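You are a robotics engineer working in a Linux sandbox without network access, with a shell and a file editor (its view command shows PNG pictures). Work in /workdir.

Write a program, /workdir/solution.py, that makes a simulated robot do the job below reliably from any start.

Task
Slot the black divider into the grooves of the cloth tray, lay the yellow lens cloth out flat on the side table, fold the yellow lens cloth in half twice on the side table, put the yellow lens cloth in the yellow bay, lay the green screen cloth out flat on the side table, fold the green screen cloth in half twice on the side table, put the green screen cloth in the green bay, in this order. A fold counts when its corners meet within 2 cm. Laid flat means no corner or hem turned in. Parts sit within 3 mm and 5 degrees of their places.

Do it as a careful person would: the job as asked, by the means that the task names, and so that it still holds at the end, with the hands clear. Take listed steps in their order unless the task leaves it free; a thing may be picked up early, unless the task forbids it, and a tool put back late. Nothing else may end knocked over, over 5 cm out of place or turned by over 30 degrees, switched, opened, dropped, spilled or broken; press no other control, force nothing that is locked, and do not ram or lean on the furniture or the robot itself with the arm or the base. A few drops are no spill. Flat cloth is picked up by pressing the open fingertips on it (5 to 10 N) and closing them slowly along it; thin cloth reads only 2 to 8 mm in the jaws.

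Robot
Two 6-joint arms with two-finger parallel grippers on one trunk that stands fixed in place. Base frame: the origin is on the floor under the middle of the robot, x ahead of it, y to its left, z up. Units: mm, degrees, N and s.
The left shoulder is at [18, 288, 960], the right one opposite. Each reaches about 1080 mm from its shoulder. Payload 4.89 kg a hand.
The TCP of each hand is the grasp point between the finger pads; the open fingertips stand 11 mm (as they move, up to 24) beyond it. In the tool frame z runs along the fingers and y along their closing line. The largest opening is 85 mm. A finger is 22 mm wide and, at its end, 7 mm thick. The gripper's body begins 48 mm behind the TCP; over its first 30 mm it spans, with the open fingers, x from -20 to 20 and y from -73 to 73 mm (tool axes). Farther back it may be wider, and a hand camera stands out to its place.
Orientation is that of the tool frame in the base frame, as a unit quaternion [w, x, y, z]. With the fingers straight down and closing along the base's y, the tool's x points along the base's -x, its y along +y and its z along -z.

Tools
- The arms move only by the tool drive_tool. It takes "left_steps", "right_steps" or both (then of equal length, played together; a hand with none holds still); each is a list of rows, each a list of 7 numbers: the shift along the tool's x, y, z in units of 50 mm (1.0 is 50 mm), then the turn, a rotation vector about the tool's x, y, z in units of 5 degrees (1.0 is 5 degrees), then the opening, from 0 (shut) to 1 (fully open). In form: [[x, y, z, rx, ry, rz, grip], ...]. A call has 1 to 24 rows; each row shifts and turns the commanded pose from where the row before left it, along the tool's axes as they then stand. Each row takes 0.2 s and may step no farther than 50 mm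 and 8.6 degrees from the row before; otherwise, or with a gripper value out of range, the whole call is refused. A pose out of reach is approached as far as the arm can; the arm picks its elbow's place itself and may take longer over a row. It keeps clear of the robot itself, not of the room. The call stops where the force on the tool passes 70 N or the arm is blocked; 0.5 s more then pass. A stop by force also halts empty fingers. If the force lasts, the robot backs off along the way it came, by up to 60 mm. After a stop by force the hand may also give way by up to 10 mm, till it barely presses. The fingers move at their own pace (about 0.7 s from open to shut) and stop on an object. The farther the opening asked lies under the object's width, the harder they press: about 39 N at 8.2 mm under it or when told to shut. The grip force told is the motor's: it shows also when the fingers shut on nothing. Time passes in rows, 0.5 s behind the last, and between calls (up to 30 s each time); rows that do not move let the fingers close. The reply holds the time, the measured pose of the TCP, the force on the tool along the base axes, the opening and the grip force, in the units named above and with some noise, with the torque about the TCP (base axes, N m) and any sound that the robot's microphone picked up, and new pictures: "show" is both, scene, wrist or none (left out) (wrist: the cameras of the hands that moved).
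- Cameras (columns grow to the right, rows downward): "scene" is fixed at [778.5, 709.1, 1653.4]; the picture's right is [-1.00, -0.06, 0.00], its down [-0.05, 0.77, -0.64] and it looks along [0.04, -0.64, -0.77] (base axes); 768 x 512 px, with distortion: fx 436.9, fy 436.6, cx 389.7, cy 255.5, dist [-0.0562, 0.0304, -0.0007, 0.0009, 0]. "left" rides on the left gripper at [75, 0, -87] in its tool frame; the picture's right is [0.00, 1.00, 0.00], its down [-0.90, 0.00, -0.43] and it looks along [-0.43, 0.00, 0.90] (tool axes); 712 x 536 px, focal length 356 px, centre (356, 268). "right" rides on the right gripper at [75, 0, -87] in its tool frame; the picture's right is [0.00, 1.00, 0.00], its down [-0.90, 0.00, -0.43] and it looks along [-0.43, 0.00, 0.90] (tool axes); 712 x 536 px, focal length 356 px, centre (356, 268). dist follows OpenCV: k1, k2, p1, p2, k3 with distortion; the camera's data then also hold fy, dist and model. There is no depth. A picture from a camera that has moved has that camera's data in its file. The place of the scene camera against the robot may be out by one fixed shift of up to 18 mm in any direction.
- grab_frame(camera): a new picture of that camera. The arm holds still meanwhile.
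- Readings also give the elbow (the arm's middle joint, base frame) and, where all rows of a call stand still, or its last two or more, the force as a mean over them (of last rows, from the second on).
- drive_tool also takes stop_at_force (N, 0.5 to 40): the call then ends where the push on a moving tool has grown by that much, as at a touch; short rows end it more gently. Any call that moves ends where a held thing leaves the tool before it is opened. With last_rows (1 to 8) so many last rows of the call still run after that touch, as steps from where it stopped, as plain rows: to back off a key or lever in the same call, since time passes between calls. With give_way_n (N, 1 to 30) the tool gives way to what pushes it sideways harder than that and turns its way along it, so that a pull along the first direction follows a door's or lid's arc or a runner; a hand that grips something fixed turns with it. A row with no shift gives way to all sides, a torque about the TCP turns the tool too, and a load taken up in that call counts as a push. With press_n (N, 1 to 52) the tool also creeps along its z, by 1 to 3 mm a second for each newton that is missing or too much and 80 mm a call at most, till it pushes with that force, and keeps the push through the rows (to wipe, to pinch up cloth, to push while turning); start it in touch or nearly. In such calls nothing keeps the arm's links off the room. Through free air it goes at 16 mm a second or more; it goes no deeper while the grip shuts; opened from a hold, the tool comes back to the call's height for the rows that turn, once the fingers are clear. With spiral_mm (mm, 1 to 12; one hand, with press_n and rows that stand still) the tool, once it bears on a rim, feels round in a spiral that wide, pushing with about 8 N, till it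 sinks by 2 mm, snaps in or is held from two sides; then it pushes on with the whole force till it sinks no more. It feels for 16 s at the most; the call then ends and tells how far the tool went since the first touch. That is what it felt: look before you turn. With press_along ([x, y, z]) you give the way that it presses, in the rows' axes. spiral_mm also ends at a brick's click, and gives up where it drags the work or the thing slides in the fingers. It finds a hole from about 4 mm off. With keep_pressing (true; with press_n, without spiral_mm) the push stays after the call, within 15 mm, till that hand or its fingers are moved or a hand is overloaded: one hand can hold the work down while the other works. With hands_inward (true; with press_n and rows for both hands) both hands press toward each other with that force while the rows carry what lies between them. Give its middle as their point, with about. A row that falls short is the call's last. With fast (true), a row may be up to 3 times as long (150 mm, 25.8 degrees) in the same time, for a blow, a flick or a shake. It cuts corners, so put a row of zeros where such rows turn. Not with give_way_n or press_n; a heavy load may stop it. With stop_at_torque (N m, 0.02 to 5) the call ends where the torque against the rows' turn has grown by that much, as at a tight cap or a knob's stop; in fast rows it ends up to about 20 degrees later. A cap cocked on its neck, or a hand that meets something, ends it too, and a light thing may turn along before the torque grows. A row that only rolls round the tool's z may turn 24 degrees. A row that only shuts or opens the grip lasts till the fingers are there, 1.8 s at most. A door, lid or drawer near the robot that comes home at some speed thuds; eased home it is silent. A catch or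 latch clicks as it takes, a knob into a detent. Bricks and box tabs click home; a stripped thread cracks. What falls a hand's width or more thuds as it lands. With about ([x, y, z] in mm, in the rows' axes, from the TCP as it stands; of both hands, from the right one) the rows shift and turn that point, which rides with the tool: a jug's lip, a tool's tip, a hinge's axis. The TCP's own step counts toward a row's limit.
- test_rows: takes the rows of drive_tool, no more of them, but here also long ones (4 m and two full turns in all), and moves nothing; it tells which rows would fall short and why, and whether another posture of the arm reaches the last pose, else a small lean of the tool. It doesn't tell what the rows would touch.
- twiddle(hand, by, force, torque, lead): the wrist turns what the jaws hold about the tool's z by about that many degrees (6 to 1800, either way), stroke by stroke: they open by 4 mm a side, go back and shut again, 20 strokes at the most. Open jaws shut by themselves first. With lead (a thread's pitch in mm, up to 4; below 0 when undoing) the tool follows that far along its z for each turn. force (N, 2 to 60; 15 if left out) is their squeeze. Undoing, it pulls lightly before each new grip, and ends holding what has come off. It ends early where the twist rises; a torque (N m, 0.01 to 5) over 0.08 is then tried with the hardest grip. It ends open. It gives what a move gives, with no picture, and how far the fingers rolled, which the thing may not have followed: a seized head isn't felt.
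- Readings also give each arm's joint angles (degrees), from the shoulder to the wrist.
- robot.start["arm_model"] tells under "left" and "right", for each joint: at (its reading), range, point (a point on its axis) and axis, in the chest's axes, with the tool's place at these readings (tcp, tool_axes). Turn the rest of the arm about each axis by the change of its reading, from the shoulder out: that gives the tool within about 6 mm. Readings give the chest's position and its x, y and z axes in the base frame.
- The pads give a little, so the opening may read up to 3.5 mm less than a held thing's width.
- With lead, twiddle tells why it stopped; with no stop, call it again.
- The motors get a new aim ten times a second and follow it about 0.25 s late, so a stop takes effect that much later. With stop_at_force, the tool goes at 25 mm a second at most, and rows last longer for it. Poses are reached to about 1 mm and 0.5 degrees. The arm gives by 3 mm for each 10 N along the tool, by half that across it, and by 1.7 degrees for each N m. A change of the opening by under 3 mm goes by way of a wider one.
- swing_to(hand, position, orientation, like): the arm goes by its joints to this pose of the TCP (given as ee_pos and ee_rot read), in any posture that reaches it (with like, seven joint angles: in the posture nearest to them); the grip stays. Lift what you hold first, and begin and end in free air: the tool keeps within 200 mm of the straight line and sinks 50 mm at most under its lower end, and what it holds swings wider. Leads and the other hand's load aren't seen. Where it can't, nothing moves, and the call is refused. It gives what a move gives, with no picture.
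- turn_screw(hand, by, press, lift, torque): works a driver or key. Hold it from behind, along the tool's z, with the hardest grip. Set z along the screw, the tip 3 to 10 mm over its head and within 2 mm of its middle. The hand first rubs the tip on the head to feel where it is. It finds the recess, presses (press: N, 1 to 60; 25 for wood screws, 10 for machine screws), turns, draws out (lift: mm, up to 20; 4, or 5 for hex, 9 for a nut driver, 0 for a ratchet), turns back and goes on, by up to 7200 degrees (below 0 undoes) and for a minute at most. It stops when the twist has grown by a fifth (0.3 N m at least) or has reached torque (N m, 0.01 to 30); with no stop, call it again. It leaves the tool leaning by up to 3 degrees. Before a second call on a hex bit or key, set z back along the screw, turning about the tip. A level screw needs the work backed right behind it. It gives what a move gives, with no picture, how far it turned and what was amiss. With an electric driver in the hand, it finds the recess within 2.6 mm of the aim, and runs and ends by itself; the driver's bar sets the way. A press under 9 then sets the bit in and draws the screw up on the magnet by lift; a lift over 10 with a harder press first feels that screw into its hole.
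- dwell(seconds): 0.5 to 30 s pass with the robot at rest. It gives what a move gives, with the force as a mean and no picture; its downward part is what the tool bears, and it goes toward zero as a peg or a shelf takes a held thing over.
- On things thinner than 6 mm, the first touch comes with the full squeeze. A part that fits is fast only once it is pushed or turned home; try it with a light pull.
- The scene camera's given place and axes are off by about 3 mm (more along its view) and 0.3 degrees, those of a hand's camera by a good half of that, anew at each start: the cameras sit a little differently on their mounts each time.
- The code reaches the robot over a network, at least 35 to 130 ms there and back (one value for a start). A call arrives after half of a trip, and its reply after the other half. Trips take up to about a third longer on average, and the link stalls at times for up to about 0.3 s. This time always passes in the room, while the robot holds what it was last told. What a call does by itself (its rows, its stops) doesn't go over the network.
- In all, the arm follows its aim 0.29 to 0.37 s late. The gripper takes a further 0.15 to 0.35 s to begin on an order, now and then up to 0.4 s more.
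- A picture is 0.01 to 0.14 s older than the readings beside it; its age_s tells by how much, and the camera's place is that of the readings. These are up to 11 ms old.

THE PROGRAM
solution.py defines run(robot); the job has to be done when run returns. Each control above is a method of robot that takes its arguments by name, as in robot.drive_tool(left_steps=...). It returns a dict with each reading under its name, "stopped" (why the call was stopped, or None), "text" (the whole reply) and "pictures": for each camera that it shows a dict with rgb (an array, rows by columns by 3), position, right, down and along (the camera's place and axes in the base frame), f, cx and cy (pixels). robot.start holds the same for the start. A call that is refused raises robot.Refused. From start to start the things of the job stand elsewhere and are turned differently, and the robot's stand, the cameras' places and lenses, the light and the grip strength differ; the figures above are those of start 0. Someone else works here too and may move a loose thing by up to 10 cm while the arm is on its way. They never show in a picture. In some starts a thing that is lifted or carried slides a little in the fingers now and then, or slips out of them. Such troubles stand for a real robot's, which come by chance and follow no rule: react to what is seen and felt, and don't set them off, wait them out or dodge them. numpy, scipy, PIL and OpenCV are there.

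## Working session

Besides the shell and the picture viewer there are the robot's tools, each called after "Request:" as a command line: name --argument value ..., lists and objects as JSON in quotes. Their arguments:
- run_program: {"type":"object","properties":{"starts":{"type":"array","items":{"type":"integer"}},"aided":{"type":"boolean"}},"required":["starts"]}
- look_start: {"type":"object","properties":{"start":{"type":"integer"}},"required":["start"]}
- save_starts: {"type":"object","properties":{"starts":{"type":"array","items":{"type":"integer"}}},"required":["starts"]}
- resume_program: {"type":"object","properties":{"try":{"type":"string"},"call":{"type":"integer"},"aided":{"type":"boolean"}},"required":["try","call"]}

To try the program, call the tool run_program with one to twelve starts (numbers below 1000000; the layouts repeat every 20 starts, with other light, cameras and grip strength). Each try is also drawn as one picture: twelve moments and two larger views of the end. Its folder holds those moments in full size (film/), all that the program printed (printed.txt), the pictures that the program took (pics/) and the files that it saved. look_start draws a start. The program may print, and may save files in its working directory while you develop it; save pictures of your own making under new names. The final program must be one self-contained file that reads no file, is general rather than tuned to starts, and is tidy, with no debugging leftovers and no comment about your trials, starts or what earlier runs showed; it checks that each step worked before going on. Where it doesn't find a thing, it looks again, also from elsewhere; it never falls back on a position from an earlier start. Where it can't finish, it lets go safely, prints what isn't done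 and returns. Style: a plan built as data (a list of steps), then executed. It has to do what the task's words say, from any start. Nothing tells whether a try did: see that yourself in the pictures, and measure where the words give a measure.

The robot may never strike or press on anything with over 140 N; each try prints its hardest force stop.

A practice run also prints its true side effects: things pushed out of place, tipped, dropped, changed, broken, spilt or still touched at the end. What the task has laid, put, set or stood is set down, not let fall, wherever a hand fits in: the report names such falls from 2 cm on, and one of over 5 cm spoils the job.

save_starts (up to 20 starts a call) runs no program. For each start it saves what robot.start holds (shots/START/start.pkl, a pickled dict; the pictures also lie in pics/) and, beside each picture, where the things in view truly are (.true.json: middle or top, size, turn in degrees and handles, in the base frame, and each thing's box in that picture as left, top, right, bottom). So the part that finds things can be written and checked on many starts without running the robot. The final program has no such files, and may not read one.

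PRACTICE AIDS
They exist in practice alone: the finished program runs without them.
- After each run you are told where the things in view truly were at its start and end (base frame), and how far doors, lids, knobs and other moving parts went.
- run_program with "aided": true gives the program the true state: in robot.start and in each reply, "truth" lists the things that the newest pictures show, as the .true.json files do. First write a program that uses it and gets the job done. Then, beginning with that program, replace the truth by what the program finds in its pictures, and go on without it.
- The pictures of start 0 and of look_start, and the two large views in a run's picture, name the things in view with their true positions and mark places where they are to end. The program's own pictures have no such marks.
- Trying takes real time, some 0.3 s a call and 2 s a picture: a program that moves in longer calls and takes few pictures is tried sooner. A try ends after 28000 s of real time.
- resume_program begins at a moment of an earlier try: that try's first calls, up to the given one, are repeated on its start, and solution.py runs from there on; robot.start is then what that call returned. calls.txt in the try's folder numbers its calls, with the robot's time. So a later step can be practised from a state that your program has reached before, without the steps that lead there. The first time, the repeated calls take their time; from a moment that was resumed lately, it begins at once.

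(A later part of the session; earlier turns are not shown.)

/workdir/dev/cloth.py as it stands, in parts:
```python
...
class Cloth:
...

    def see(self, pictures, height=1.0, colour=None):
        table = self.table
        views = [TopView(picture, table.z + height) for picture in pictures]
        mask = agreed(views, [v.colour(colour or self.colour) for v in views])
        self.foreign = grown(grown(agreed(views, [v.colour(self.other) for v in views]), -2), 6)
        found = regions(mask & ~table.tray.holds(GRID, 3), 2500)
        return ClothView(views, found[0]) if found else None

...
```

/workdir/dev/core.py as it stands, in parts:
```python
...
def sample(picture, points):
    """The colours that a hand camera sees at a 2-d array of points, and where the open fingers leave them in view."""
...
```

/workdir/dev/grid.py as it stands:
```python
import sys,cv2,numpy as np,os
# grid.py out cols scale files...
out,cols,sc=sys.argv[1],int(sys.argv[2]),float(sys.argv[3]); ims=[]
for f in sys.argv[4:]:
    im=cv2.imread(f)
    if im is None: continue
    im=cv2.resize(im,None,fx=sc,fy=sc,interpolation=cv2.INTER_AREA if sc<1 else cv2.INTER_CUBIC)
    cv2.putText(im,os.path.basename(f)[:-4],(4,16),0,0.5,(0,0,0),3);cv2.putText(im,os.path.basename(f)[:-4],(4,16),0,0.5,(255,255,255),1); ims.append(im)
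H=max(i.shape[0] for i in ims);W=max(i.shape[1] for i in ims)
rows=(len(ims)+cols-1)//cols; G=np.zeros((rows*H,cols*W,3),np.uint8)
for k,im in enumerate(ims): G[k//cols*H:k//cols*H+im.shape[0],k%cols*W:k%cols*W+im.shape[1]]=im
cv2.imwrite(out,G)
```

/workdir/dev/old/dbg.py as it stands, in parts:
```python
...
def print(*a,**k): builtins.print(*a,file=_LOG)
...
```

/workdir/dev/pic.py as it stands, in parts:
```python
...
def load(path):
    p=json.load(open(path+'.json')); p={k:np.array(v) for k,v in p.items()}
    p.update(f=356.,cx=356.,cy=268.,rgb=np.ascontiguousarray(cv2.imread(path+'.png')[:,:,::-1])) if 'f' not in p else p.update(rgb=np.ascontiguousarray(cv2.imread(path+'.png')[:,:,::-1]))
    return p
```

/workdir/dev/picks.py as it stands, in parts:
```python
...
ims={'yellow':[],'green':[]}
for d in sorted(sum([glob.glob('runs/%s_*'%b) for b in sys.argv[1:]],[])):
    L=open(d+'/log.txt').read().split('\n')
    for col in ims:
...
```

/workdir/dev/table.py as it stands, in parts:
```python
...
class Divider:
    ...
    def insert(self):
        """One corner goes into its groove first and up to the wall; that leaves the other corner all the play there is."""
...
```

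View /tmp/a.png

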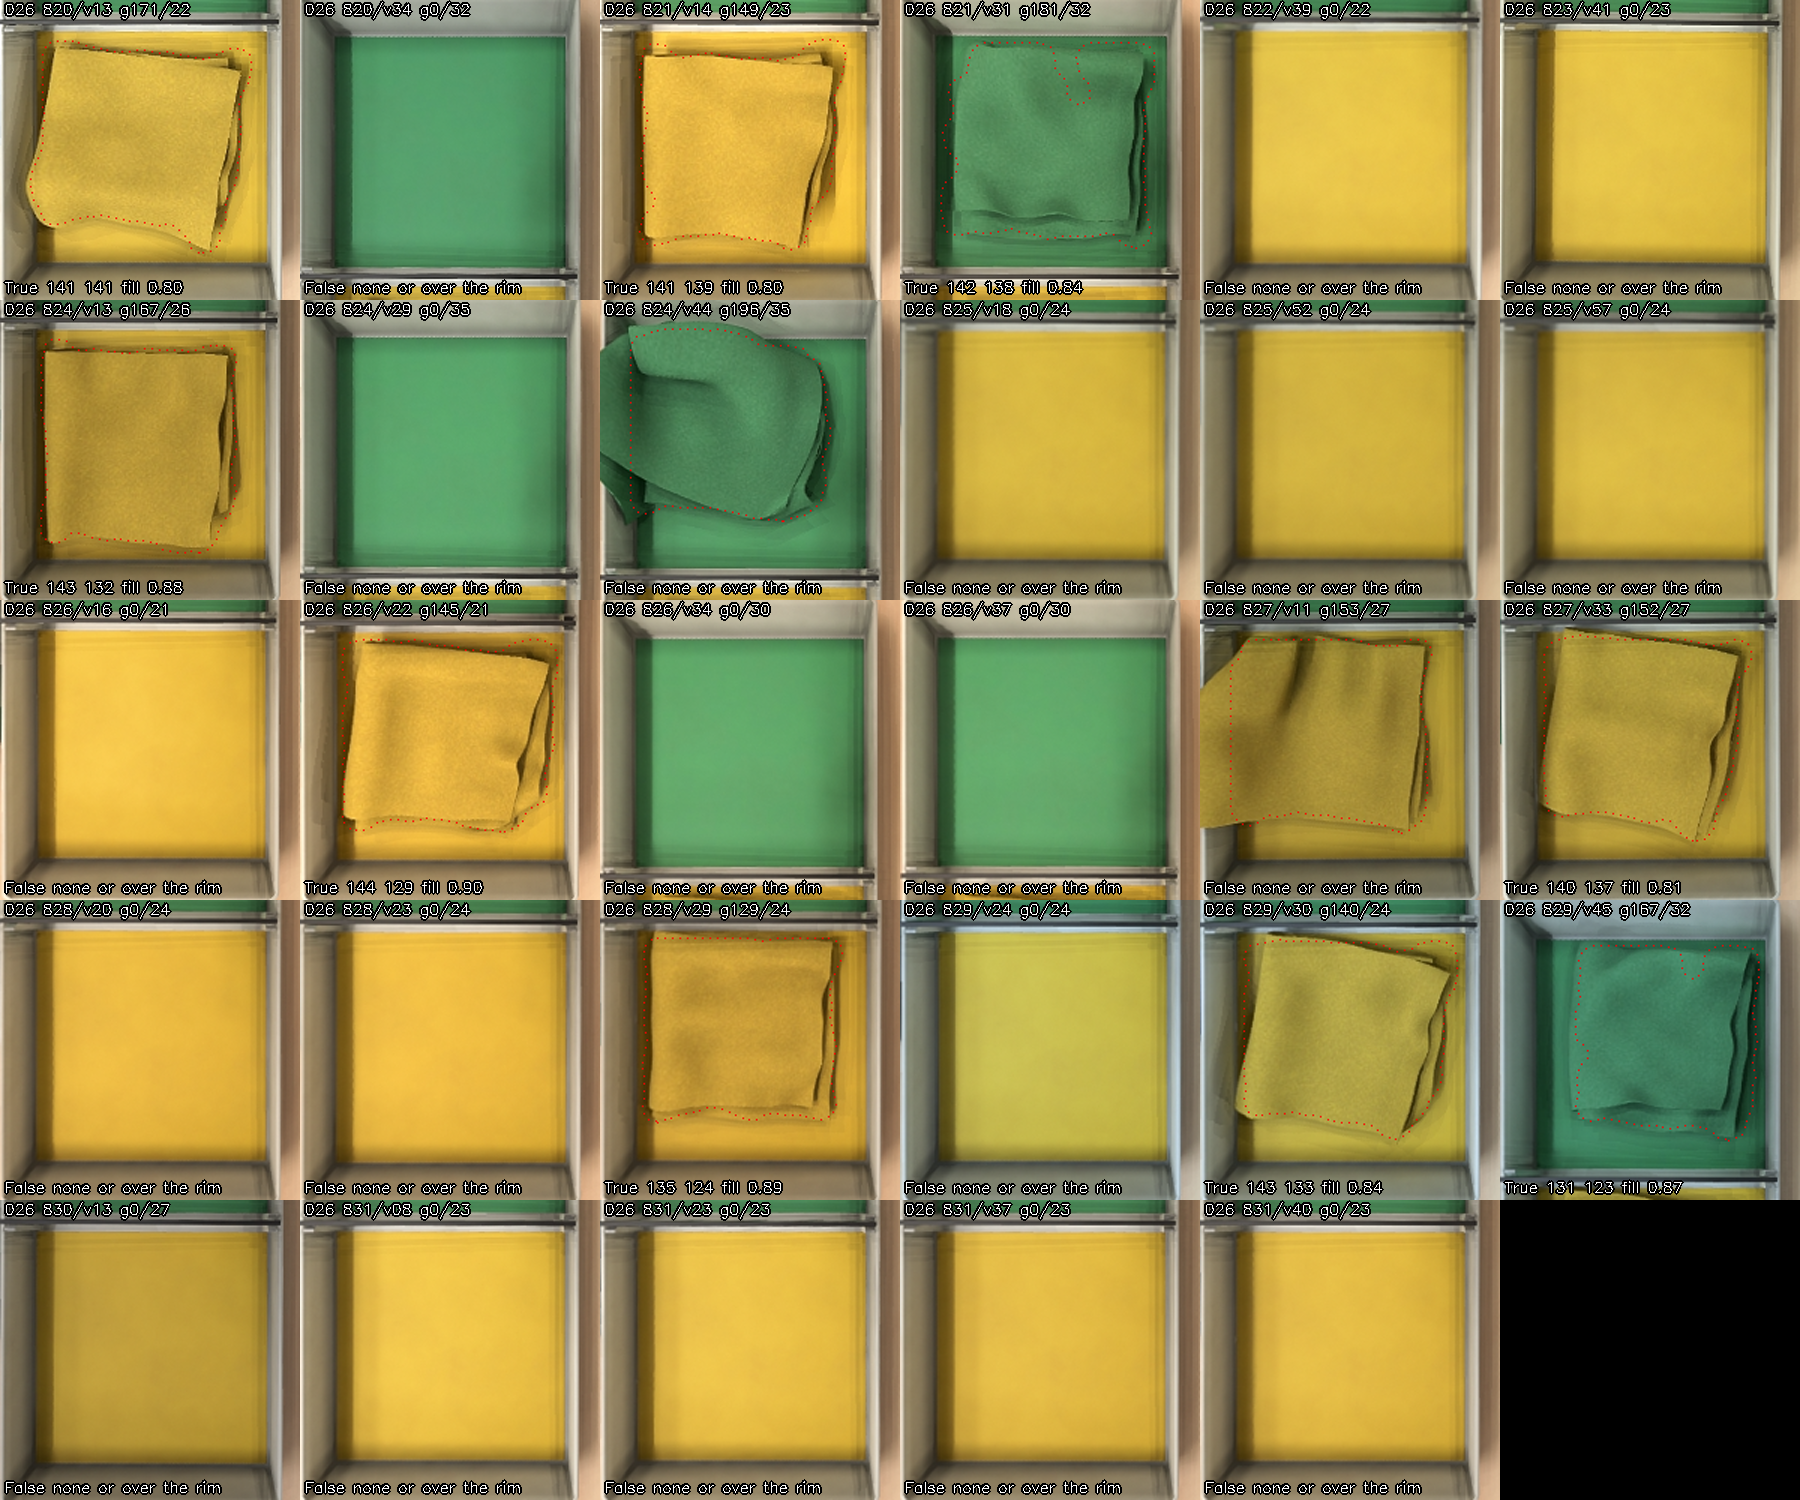

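View /tmp/b.png

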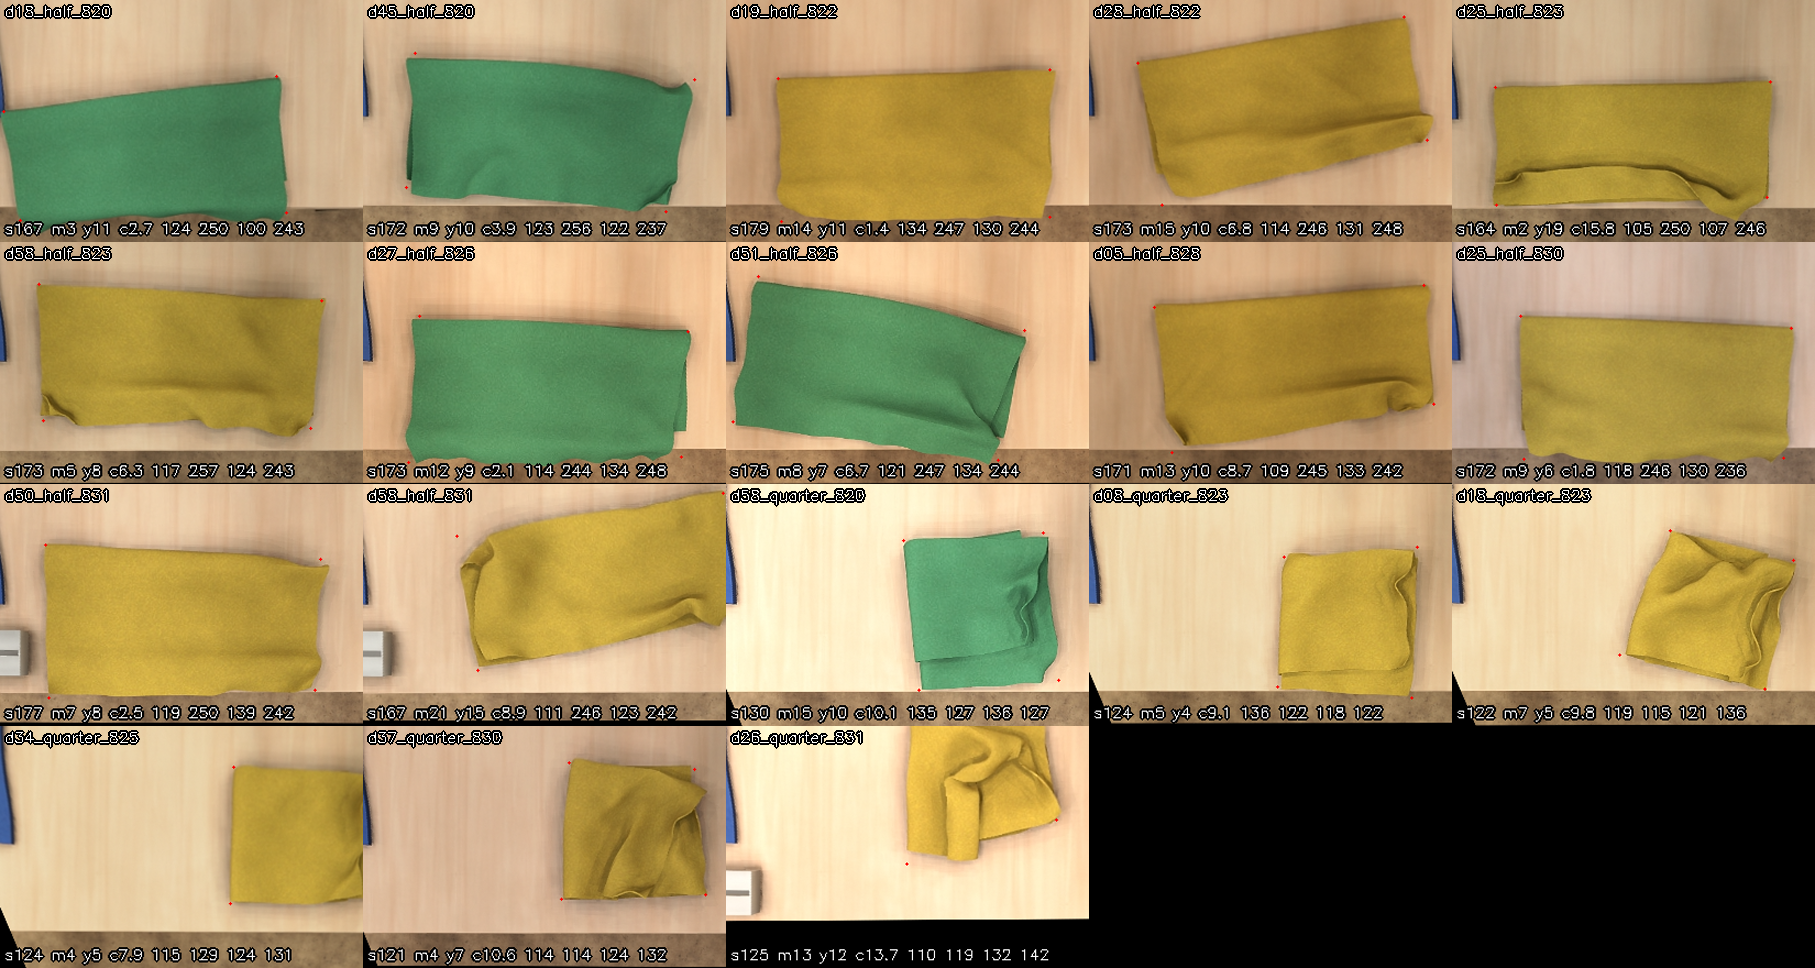

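```bash
cd /workdir && cat > dev/acc.py <<'E'
import glob,re,sys,cv2,pickle,numpy as np
sys.path.insert(0,'.'); from solution import *
H=[];Q=[]
for d in sorted(glob.glob('runs/%s_*'%sys.argv[1])):
    L=[l for l in open(d+'/log.txt') if l.startswith(('STEP','  view'))]
    for i,l in enumerate(L[:-1]):
        for kind,nxt,out,h in (('half','again',H,3.5),('quarter','put',Q,7)):
            if ' %s side'%kind in l and L[i-1].startswith('STEP fold') and L[i+1].startswith('STEP') and nxt in L[i+1] and (kind=='quarter')==('again' in L[i-1]):
                n=l.split()[1][1:]; p=pickle.load(open('%s/v%s_%s.pkl'%(d,n,kind),'rb'))
                mid=np.array(eval(re.search(r'mid (\[.*?\])',l).group(1))); w=140 if kind=='half' else 76; s=1.25 if kind=='half' else 1.5
                a,b=np.meshgrid(np.arange(76,-76,-1/s),np.arange(w,-w,-1/s),indexing='ij')
                im=sample(p['pictures'][0],np.dstack([mid[0]+a,mid[1]+b,np.full(a.shape,p['z']+h)]))[0][:,:,::-1].astype(np.float32)
                im=np.clip(im+1.5*(im-cv2.GaussianBlur(im,(0,0),6)),0,255).astype(np.uint8).copy()
                cv2.putText(im,d[-3:]+'/'+n,(2,12),0,.45,(200,0,0),1); out.append(im)
for name,T,c in (('a',H,5),('b',Q,8)):
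    while len(T)%c: T.append(T[0]*0)
    cv2.imwrite('/tmp/%s.png'%name,np.vstack([np.hstack(T[i:i+c]) for i in range(0,len(T),c)]))
E
python dev/acc.py 026
```

```text
(no output)
```

View /tmp/a.png

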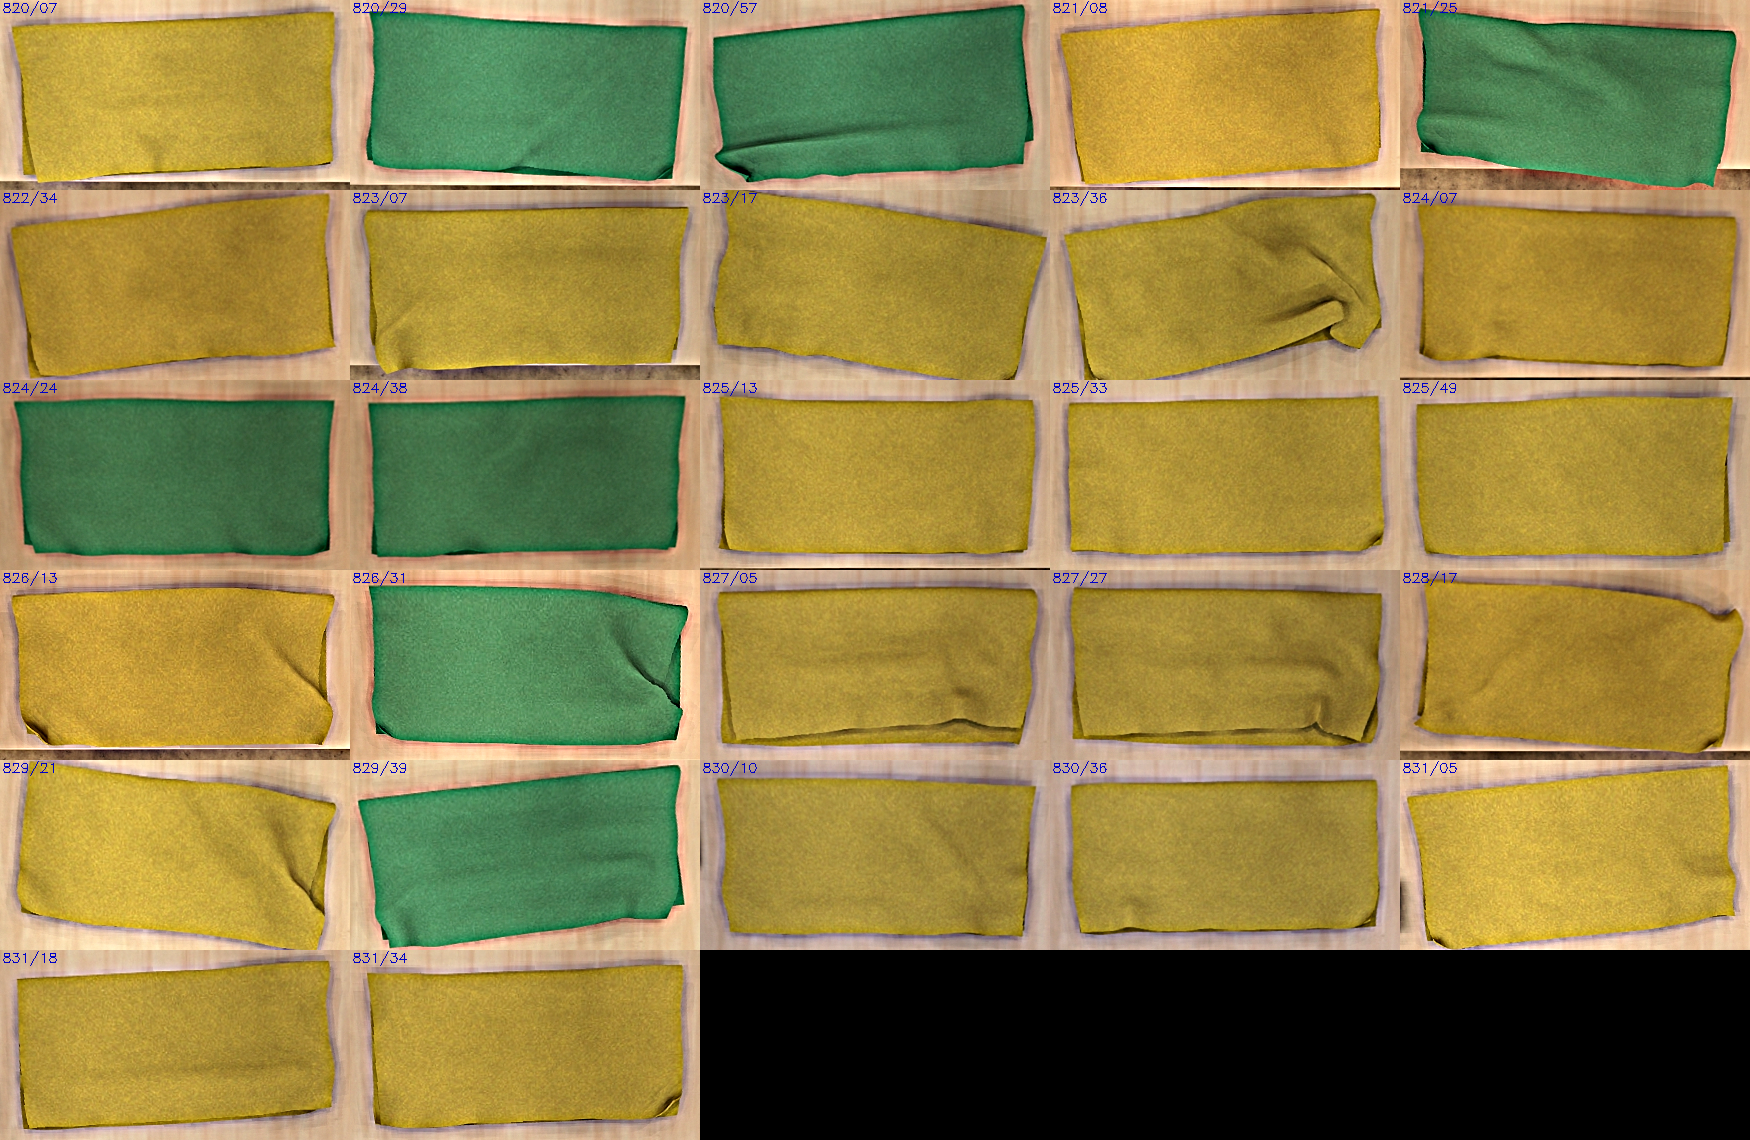

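View /tmp/b.png

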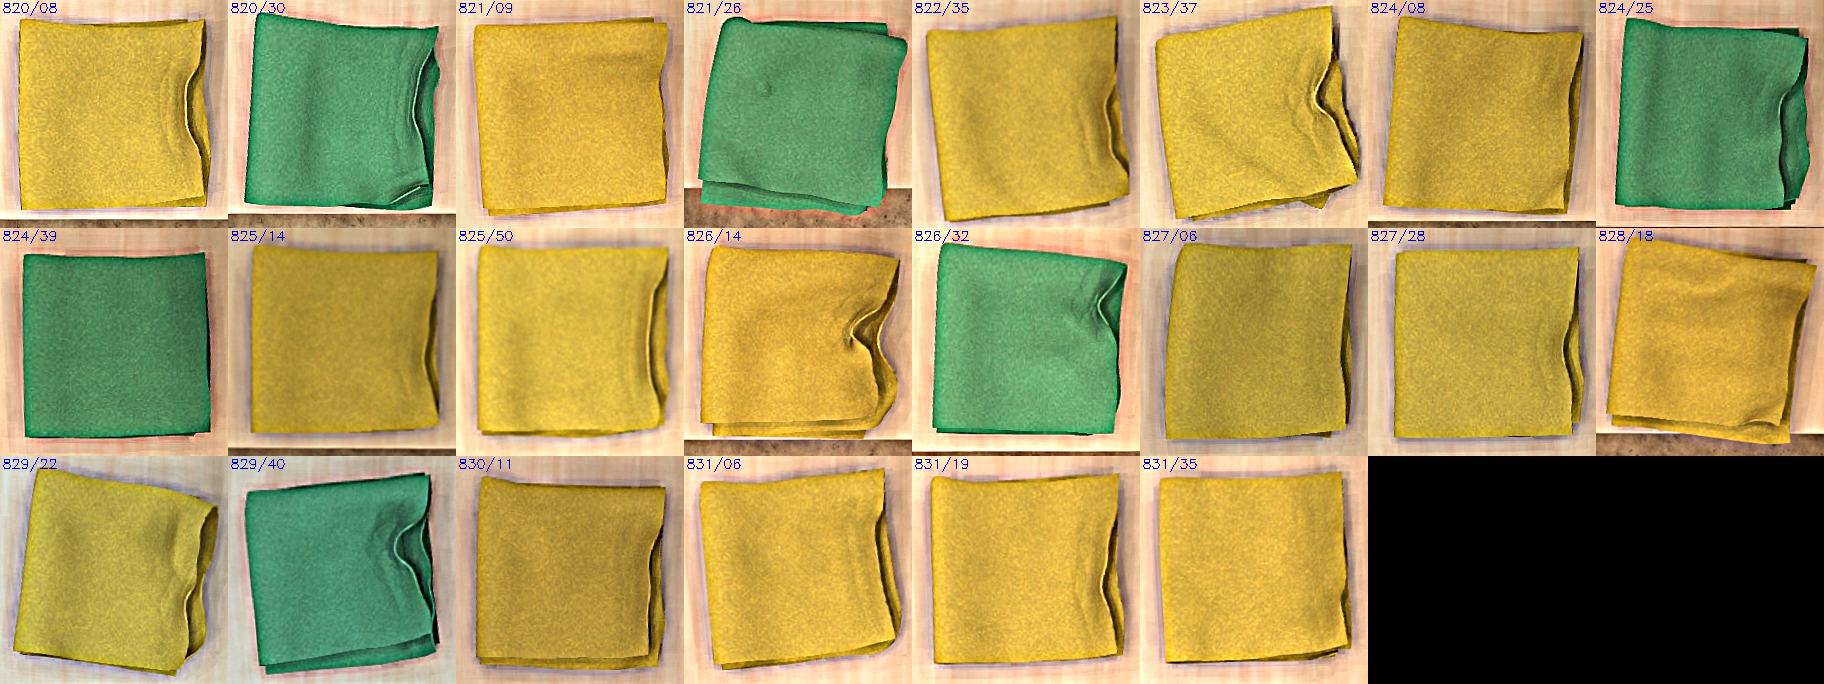

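```bash
cd /workdir && ls runs/026_start820/pics | head -8; ls runs/026_start820/pics | wc -l; head -3 runs/026_start820/calls.txt | cut -c1-200; grep -B12 -A1 "view d18 half" runs/026_start820/log.txt | cut -c1-220; python - <<'E'
import glob,re
for d in sorted(glob.glob('/workdir/runs/026_*')):
    L=open(d+'/log.txt').read().split('\n')
    for i,l in enumerate(L):
        if l.startswith('PINCH fold_toward'):
            seg=L[i:i+16]; v=[x for x in seg if ' half side' in x]
            if not v: continue
            prev=[x for x in L[:i] if ' look side' in x][-1]
            print(d[-3:],v[0].split()[1],re.findall(r"[\d.]+, [\d.]+",l),[x[7:] for x in seg if 'slid' in x],re.search(r'sides (\[.*?\])',v[0]).group(1),re.search(r'stray.*mid \[.*?\]',v[0]).group(0).replace('crease','c'),'from',re.search(r'mid (\[.*?\])',prev).group(1))
E
```

```text
000_left.json
000_left.png
000_right.json
000_right.png
000_scene.json
000_scene.png
001_left.json
001_left.png
272
1 2.7 s drive_tool
2 7.0 s drive_tool
3 9.9 s drive_tool
#147 t1671 clk 392.3 L[3] [864, 52, 763] e5 F[-0.9, 1.3, 4.5] g46.4 R[3] [864, -171, 762] e6 F[1.0, -0.8, 7.0] g46.8
#148 t1683 clk 395.4 L[12] [849, 36, 765] e23 F[0.5, 1.2, 6.4] g2.2 R[12] [848, -155, 765] e24 F[0.8, -1.1, 7.2] g2.5
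#149 t1690 clk 396.7 L[3] [847, 34, 782] e5 F[-0.2, -0.2, -0.4] g2.2 R[3] [847, -154, 782] e3 F[0.1, -1.4, -0.5] g2.5
PINCH fold_toward [('l', 2.2, 2.2), ('r', 2.5, 2.5)]
#150 t1706 clk 400.6 L[16] [671, 31, 813] e2 F[0.7, -2.2, 0.2] g2.2 R[16] [670, -160, 814] e1 F[0.8, 2.5, 0.3] g1.6
  slid [-4.9 -1.1]
  slid [-3.9 -1.8]
#151 t1717 clk 402.6 L[5] [646, 28, 776] e1 F[0.7, -4.1, -0.2] g2.2 R[5] [647, -162, 776] e1 F[-0.6, 4.5, 1.1] g1.6
#152 t1723 clk 404.1 L[1] [646, 29, 776] e2 F[-0.5, -0.4, 0.0] g22.0 R[1] [647, -163, 776] e1 F[-0.8, 0.9, 0.1] g21.4
#153 t1735 clk 406.6 L[8] [613, 59, 846] e2 F[0.5, 0.2, 0.9] g22.0 R[8] [617, -196, 845] e1 F[0.0, 0.0, 0.5] g21.4
#154 t1742 clk 411.2 L[19] [710, -62, 925] e1 F[0.5, -0.1, -0.6] g85.2 R[19] [619, -403, 1024] e2 F[0.2, -0.2, -0.2] g21.4
#155 t1744 clk 413.0 L[4] [673, -25, 982] e2 F[-0.9, 0.7, -0.4] g85.2
  view d18 half side 167 sides [124, 250, 100, 243] miss [2.7, 1.6, 0.1, 2.1] stray 11.2 crease 1.1 2.7 mid [658.0, -27.0] flaws [np.float64(0.3), np.float64(0.8), np.float64(2.8), np.float64(4.6)]
#156 t1750 clk 415.7 L[9] [752, 46, 1075] e2 F[0.1, -0.2, 0.2] g85.2 R[9] [751, -172, 1074] e2 F[0.1, -0.9, -0.5] g85.3
820 d07 ['2.0, 2.0', '1.7, 1.7'] ['[-12.6  -1.4]', '[-2.4  2.4]'] [120, 251, 121, 244] stray 4.7 c 0.9 1.4 mid [681.0, -58.0] from [743.0, -63.0]
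820 d18 ['2.2, 2.2', '2.5, 2.5'] ['[-4.9 -1.1]', '[-3.9 -1.8]'] [124, 250, 100, 243] stray 11.2 c 1.1 2.7 mid [658.0, -27.0] from [752.0, -62.0]
820 d29 ['2.3, 2.3', '2.2, 2.2'] ['[-6.3 -2.2]', '[-2.2 -0.5]'] [119, 249, 122, 242] stray 3.4 c 1.0 2.2 mid [684.0, -44.0] from [743.0, -53.0]
820 d45 ['2.3, 2.3', '2.7, 2.7'] ['[-1.1 -4. ]', '[-13.2   1.5]'] [123, 256, 122, 237] stray 10.4 c 1.2 3.9 mid [679.0, -54.0] from [749.0, -58.0]
820 d57 ['2.4, 2.4', '1.9, 1.9'] ['[-7.3 -2.6]', '[ 0.4 -1. ]'] [127, 247, 115, 247] stray 8.2 c 2.1 8.7 mid [689.0, -46.0] from [765.0, -53.0]
821 d08 ['2.2, 2.2', '2.0, 2.0'] ['[-5.6  1.9]', '[ 2.  -1.1]'] [124, 250, 124, 240] stray 3.6 c 0.9 1.2 mid [685.0, -64.0] from [749.0, -60.0]
821 d25 ['2.1, 2.1', '2.0, 2.0'] ['[-1.3  0.9]', '[-4.4  0.7]'] [127, 246, 108, 240] stray 6.6 c 1.8 3.2 mid [670.0, -56.0] from [742.0, -56.0]
822 d19 ['2.0, 2.0', '2.2, 2.2'] ['[-0.4 -5.5]', '[ 0.3 -3. ]'] [134, 247, 130, 244] stray 10.5 c 0.9 1.4 mid [668.0, -64.0] from [743.0, -64.0]
822 d28 ['2.5, 2.1', '1.9, 1.9'] ['[-9.1 -4.5]', '[9.1 1.5]'] [114, 246, 131, 248] stray 10.4 c 2.1 6.8 mid [704.0, -67.0] from [777.0, -62.0]
822 d34 ['2.1, 2.1', '1.9, 1.9'] ['[-11.9  -3.3]', '[ 0.  -1.1]'] [124, 250, 120, 241] stray 5.8 c 0.9 1.2 mid [694.0, -70.0] from [757.0, -68.0]
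823 d07 ['2.6, 2.6', '1.9, 1.9'] ['[0.4 1.2]', '[0.7 2.6]'] [124, 251, 125, 243] stray 5.0 c 1.0 1.8 mid [674.0, -59.0] from [745.0, -62.0]
823 d17 ['2.2, 2.2', '2.1, 2.1'] ['[-2.8  1.5]', '[-2.3  2.1]'] [124, 251, 121, 244] stray 4.4 c 0.9 1.3 mid [699.0, -48.0] from [760.0, -59.0]
823 d25 ['1.6, 1.6', '1.8, 1.8'] ['[-2.8  1.6]', '[-1.7  1. ]'] [105, 250, 107, 246] stray 18.8 c 6.7 15.8 mid [668.0, -56.0] from [745.0, -65.0]
823 d36 ['2.2, 2.2', '1.9, 1.9'] ['[-5.1  2.4]', '[-1.5  0.3]'] [112, 240, 126, 239] stray 12.0 c 2.4 8.4 mid [713.0, -99.0] from [774.0, -92.0]
823 d58 ['2.8, 2.8', '1.9, 1.9'] ['[-2.2 -0.2]', '[-3.6  1. ]'] [117, 257, 124, 243] stray 7.6 c 1.9 6.3 mid [695.0, -53.0] from [760.0, -51.0]
824 d07 ['1.9, 1.9', '1.9, 1.9'] ['[0.8 2.8]', '[-1.8  0.1]'] [119, 250, 122, 243] stray 5.8 c 0.9 1.3 mid [683.0, -65.0] from [744.0, -64.0]
824 d24 ['2.1, 2.1', '2.3, 2.3'] ['[2.  1.3]', '[ 2.6 -1.9]'] [121, 247, 121, 240] stray 5.6 c 0.9 1.4 mid [686.0, -60.0] from [745.0, -58.0]
824 d38 ['1.9, 1.9', '1.6, 1.6'] ['[-1.7  5.4]', '[2.8 1.2]'] [120, 246, 119, 239] stray 2.4 c 1.0 1.4 mid [698.0, -84.0] from [757.0, -88.0]
825 d13 ['2.0, 2.0', '1.7, 1.7'] ['[-8.2  4.6]', '[-3.6  0.3]'] [122, 250, 120, 243] stray 3.3 c 0.8 1.1 mid [684.0, -63.0] from [748.0, -64.0]
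825 d33 ['2.0, 2.0', '2.1, 2.1'] ['[-0.9  4.2]', '[-10.7   1.7]'] [122, 246, 119, 249] stray 4.4 c 0.8 1.2 mid [697.0, -94.0] from [767.0, -89.0]
825 d49 ['1.9, 1.9', '1.9, 1.9'] ['[-14.4   6.7]', '[-1.   4.1]'] [127, 249, 119, 245] stray 4.3 c 0.8 1.1 mid [691.0, -55.0] from [759.0, -58.0]
826 d13 ['2.8, 2.8', '2.4, 2.4'] ['[-1.   1.8]', '[-1.9 -2.3]'] [126, 247, 122, 244] stray 8.4 c 1.1 6.0 mid [678.0, -82.0] from [746.0, -70.0]
826 d27 ['2.0, 2.0', '2.5, 2.5'] ['[-0.3  1.2]', '[-2.2 -5.2]'] [114, 244, 134, 248] stray 9.1 c 1.2 2.1 mid [664.0, -56.0] from [741.0, -67.0]
826 d31 ['2.3, 2.3', '2.5, 2.5'] ['[-2.8  4.1]', '[-1.3 -2.1]'] [120, 246, 125, 241] stray 8.0 c 1.4 6.8 mid [688.0, -58.0] from [751.0, -60.0]
826 d51 ['1.9, 1.9', '1.8, 1.8'] ['[-5.4  2.1]', '[-0.2 -3.1]'] [121, 247, 134, 244] stray 6.8 c 2.9 6.7 mid [680.0, -27.0] from [767.0, -46.0]
827 d05 ['1.8, 1.8', '2.1, 2.1'] ['[-1.   5.4]', '[-3.  -0.5]'] [124, 253, 122, 238] stray 3.6 c 2.2 6.4 mid [697.0, -64.0] from [758.0, -65.0]
827 d27 ['1.8, 1.8', '1.9, 1.9'] ['[0.7 6.2]', '[ 1.3 -0.1]'] [123, 246, 121, 240] stray 3.3 c 2.1 6.6 mid [696.0, -58.0] from [756.0, -61.0]
828 d05 ['2.0, 2.0', '2.6, 2.6'] ['[-3.8  3.6]', '[2.7 1.7]'] [109, 245, 133, 242] stray 9.7 c 2.4 8.7 mid [692.0, -77.0] from [768.0, -85.0]
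828 d17 ['1.9, 1.9', '2.9, 2.9'] ['[6.7 1.4]', '[-6.4  0.7]'] [123, 250, 122, 243] stray 11.6 c 1.0 2.1 mid [679.0, -83.0] from [745.0, -84.0]
829 d21 ['2.0, 2.0', '2.1, 2.1'] ['[2.4 4.3]', '[-1.3 -2.6]'] [120, 241, 120, 245] stray 4.7 c 1.3 5.2 mid [694.0, -63.0] from [761.0, -56.0]
829 d39 ['8.3, 7.6', '2.4, 2.4'] ['[1.9 2.6]', '[-2.  -4.2]'] [117, 249, 123, 240] stray 5.7 c 1.2 2.2 mid [702.0, -109.0] from [769.0, -98.0]
830 d10 ['2.1, 2.1', '2.2, 2.2'] ['[-2.9  1.2]', '[ 0.7 -6.1]'] [118, 245, 123, 237] stray 4.4 c 0.9 1.3 mid [700.0, -41.0] from [761.0, -41.0]
830 d25 ['2.0, 2.0', '2.1, 2.1'] ['[-3.9  2.2]', '[-3.  -0.8]'] [118, 246, 130, 236] stray 6.4 c 1.2 1.8 mid [666.0, -75.0] from [748.0, -64.0]
830 d36 ['2.0, 2.0', '2.3, 2.3'] ['[-2.2  3.3]', '[-3.1 -1.3]'] [116, 242, 118, 241] stray 3.9 c 0.9 1.5 mid [700.0, -74.0] from [761.0, -72.0]
831 d05 ['2.4, 2.4', '1.8, 1.8'] ['[-5.5  3.3]', '[-2.4 -1.8]'] [123, 249, 123, 244] stray 5.6 c 0.9 1.7 mid [687.0, -60.0] from [749.0, -60.0]
831 d18 ['2.4, 2.4', '1.5, 1.5'] ['[-2.6  1.9]', '[-4.4  1.9]'] [120, 244, 120, 250] stray 5.1 c 1.0 1.5 mid [693.0, -72.0] from [756.0, -67.0]
831 d34 ['2.2, 2.2', '2.4, 2.4'] ['[-0.9  1.9]', '[-9.7  0.2]'] [120, 248, 120, 245] stray 3.6 c 0.9 2.3 mid [706.0, -94.0] from [769.0, -89.0]
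831 d50 ['1.7, 1.7', '2.9, 2.9'] ['[4.6 9.6]', '[-2.3  5.5]'] [119, 250, 139, 242] stray 7.8 c 1.2 2.5 mid [675.0, -54.0] from [755.0, -57.0]
831 d58 ['1.7, 1.7', '1.9, 1.9'] ['[-3.1 -0.7]', '[-5.8  1.2]'] [111, 246, 123, 242] stray 14.6 c 2.7 8.9 mid [713.0, -108.0] from [777.0, -94.0]
```

```bash
cd /workdir && ls dev/old; grep -n "vary(" dev/old/cloth_018.py dev/x1[3-8].py dev/cloth_010.py | cut -c1-230; for f in dev/old/cloth_*.py dev/cloth_010.py; do echo == $f; awk '/def fold_toward/,/def (left_end|fold_across)/' $f | tail -9 | cut -c1-200; done; cat dev/halves.py | cut -c1-200
```

```text
cloth.py
cloth_017.py
cloth_018.py
core.py
dbg.py
table_017.py
table_018.py
dev/old/cloth_018.py:229:        if vary("T", 0, 1):  #D
dev/old/cloth_018.py:279:        low, sweep = vary("R", (1, 50), (6, 50), (10, 0))  #D
dev/old/cloth_018.py:308:                yaws = {h: SIDE[h] * 80 for h in HANDS} if diagonal and vary("D", 1, 1, 0) else self.level_yaws()
dev/old/cloth_018.py:412:        low, sweep = vary("F", (7, 50), (12, 45), (8, 0))  #D
dev/old/cloth_018.py:427:        self.table.let_go({hand: -vary("G", 50, 50, 0) * out})
dev/x16.py:12:        middle=view.quad.mean(0); yaw=jaw_yaw(way,45); G=vary('g',0.0,10.0)
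dev/x16.py:28:    G=vary('g',6.0,6.0,0.0)
== dev/old/cloth_017.py
        *stages, last = self.arch(starts, ends, 80, 7, np.arange(24, 145, 20))
        pictures = arms.pictures(last, *stages, step=18, holding=HANDS)
        shifts = [self.slid(picture, view.tips[k], view.outs[k]) for picture, k in zip(pictures, (3, 0))]
        ends = {h: (ends[h][0] + (shift[0], np.mean(shifts, 0)[1]), ends[h][1]) for h, shift in zip(HANDS, shifts)}
        arms.move(*self.arch(starts, ends, 80, 7, (162, 180)), step=12, holding=HANDS)
        dshots(arms, "f1", HANDS)  #D
        self.table.let_go({h: 50 * grip.out for h, grip in near.items()})

    def fold_across(self):
== dev/old/cloth_018.py
        *stages, last = self.arch(starts, ends, 80, 7, np.arange(24, 145, 20))
        pictures = arms.pictures(last, *stages, step=18, holding=HANDS)
        shifts = [self.slid(picture, view.tips[k], view.outs[k]) for picture, k in zip(pictures, (3, 0))]
        ends = {h: (ends[h][0] + (shift[0], np.mean(shifts, 0)[1]), ends[h][1]) for h, shift in zip(HANDS, shifts)}
        low, sweep = vary("F", (7, 50), (12, 45), (8, 0))  #D
        arms.move(*self.arch(starts, ends, 80, low, (162, 180)), step=12, holding=HANDS)
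        self.table.let_go({h: sweep * grip.out for h, grip in near.items()})

    def fold_across(self):
== dev/cloth_010.py
        far, near = {"left": 2, "right": 1}, {"left": 3, "right": 0}
        self.pinch({h: (quad[k], bisector(quad, k), jaw_yaw(bisector(quad, k), -SIDE[h] * 45)) for h, k in far.items()}, "fold1")
        outs = {h: bisector(quad, k) for h, k in near.items()}
        self.swing({h: quad[k] - depth * outs[h] for h, k in near.items()},
                   {h: jaw_yaw(outs[h], -SIDE[h] * 135) for h in HANDS}, 70, 7)
        dshots(self.arms, "f1", HANDS)  #D
        self.let_go(outs)

    def fold_across(self, view):
import sys,glob,re,cv2,numpy as np
# halves.py batch tagletter kind out
items=[]
for d in sorted(glob.glob('runs/%s_*'%sys.argv[1])):
    tag=None;L=open(d+'/log.txt').read().split('\n')
    for i,l in enumerate(L):
        if l.startswith('VARY '+sys.argv[2]): tag=l[5:]
        p=l.split()
        if tag and p[:1]==['view'] and p[2]==sys.argv[3]:
            g=next((re.findall(r', ([\d.]+)\)',x)[0] for x in (L[i:i+22] if p[2]=='half' else L[i:i-12:-1]) if x.startswith('PINCH fold_across')),'')
            items.append((tag,d[-3:],g,glob.glob(d+'/%s_%s*'%(p[1],p[2]))[0])); tag=None
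items.sort(); ims=[]
for t,s,g,f in items:
    im=cv2.imread(f); im=im[:,10:320] if sys.argv[3]=='half' else im[:,110:330]
    cv2.putText(im,'%s %s %s g%s'%(t,s,f.split('/')[-1][:3],g),(4,14),0,.45,(0,0,0),1); ims.append(im)
n=1600//ims[0].shape[1]; ims+=[ims[0]*0]*(-len(ims)%n)
cv2.imwrite(sys.argv[4],np.vstack([np.hstack(ims[i:i+n]) for i in range(0,len(ims),n)]))
```

```bash
cd /workdir && python dev/halves.py 018 F half /tmp/a.png; ls runs/01[67]*/d*_f1* | wc -l; python dev/grid.py /tmp/b.png 4 0.6 $(ls runs/01[67]*/d*_f1* | head -8)
```

```text
8
```

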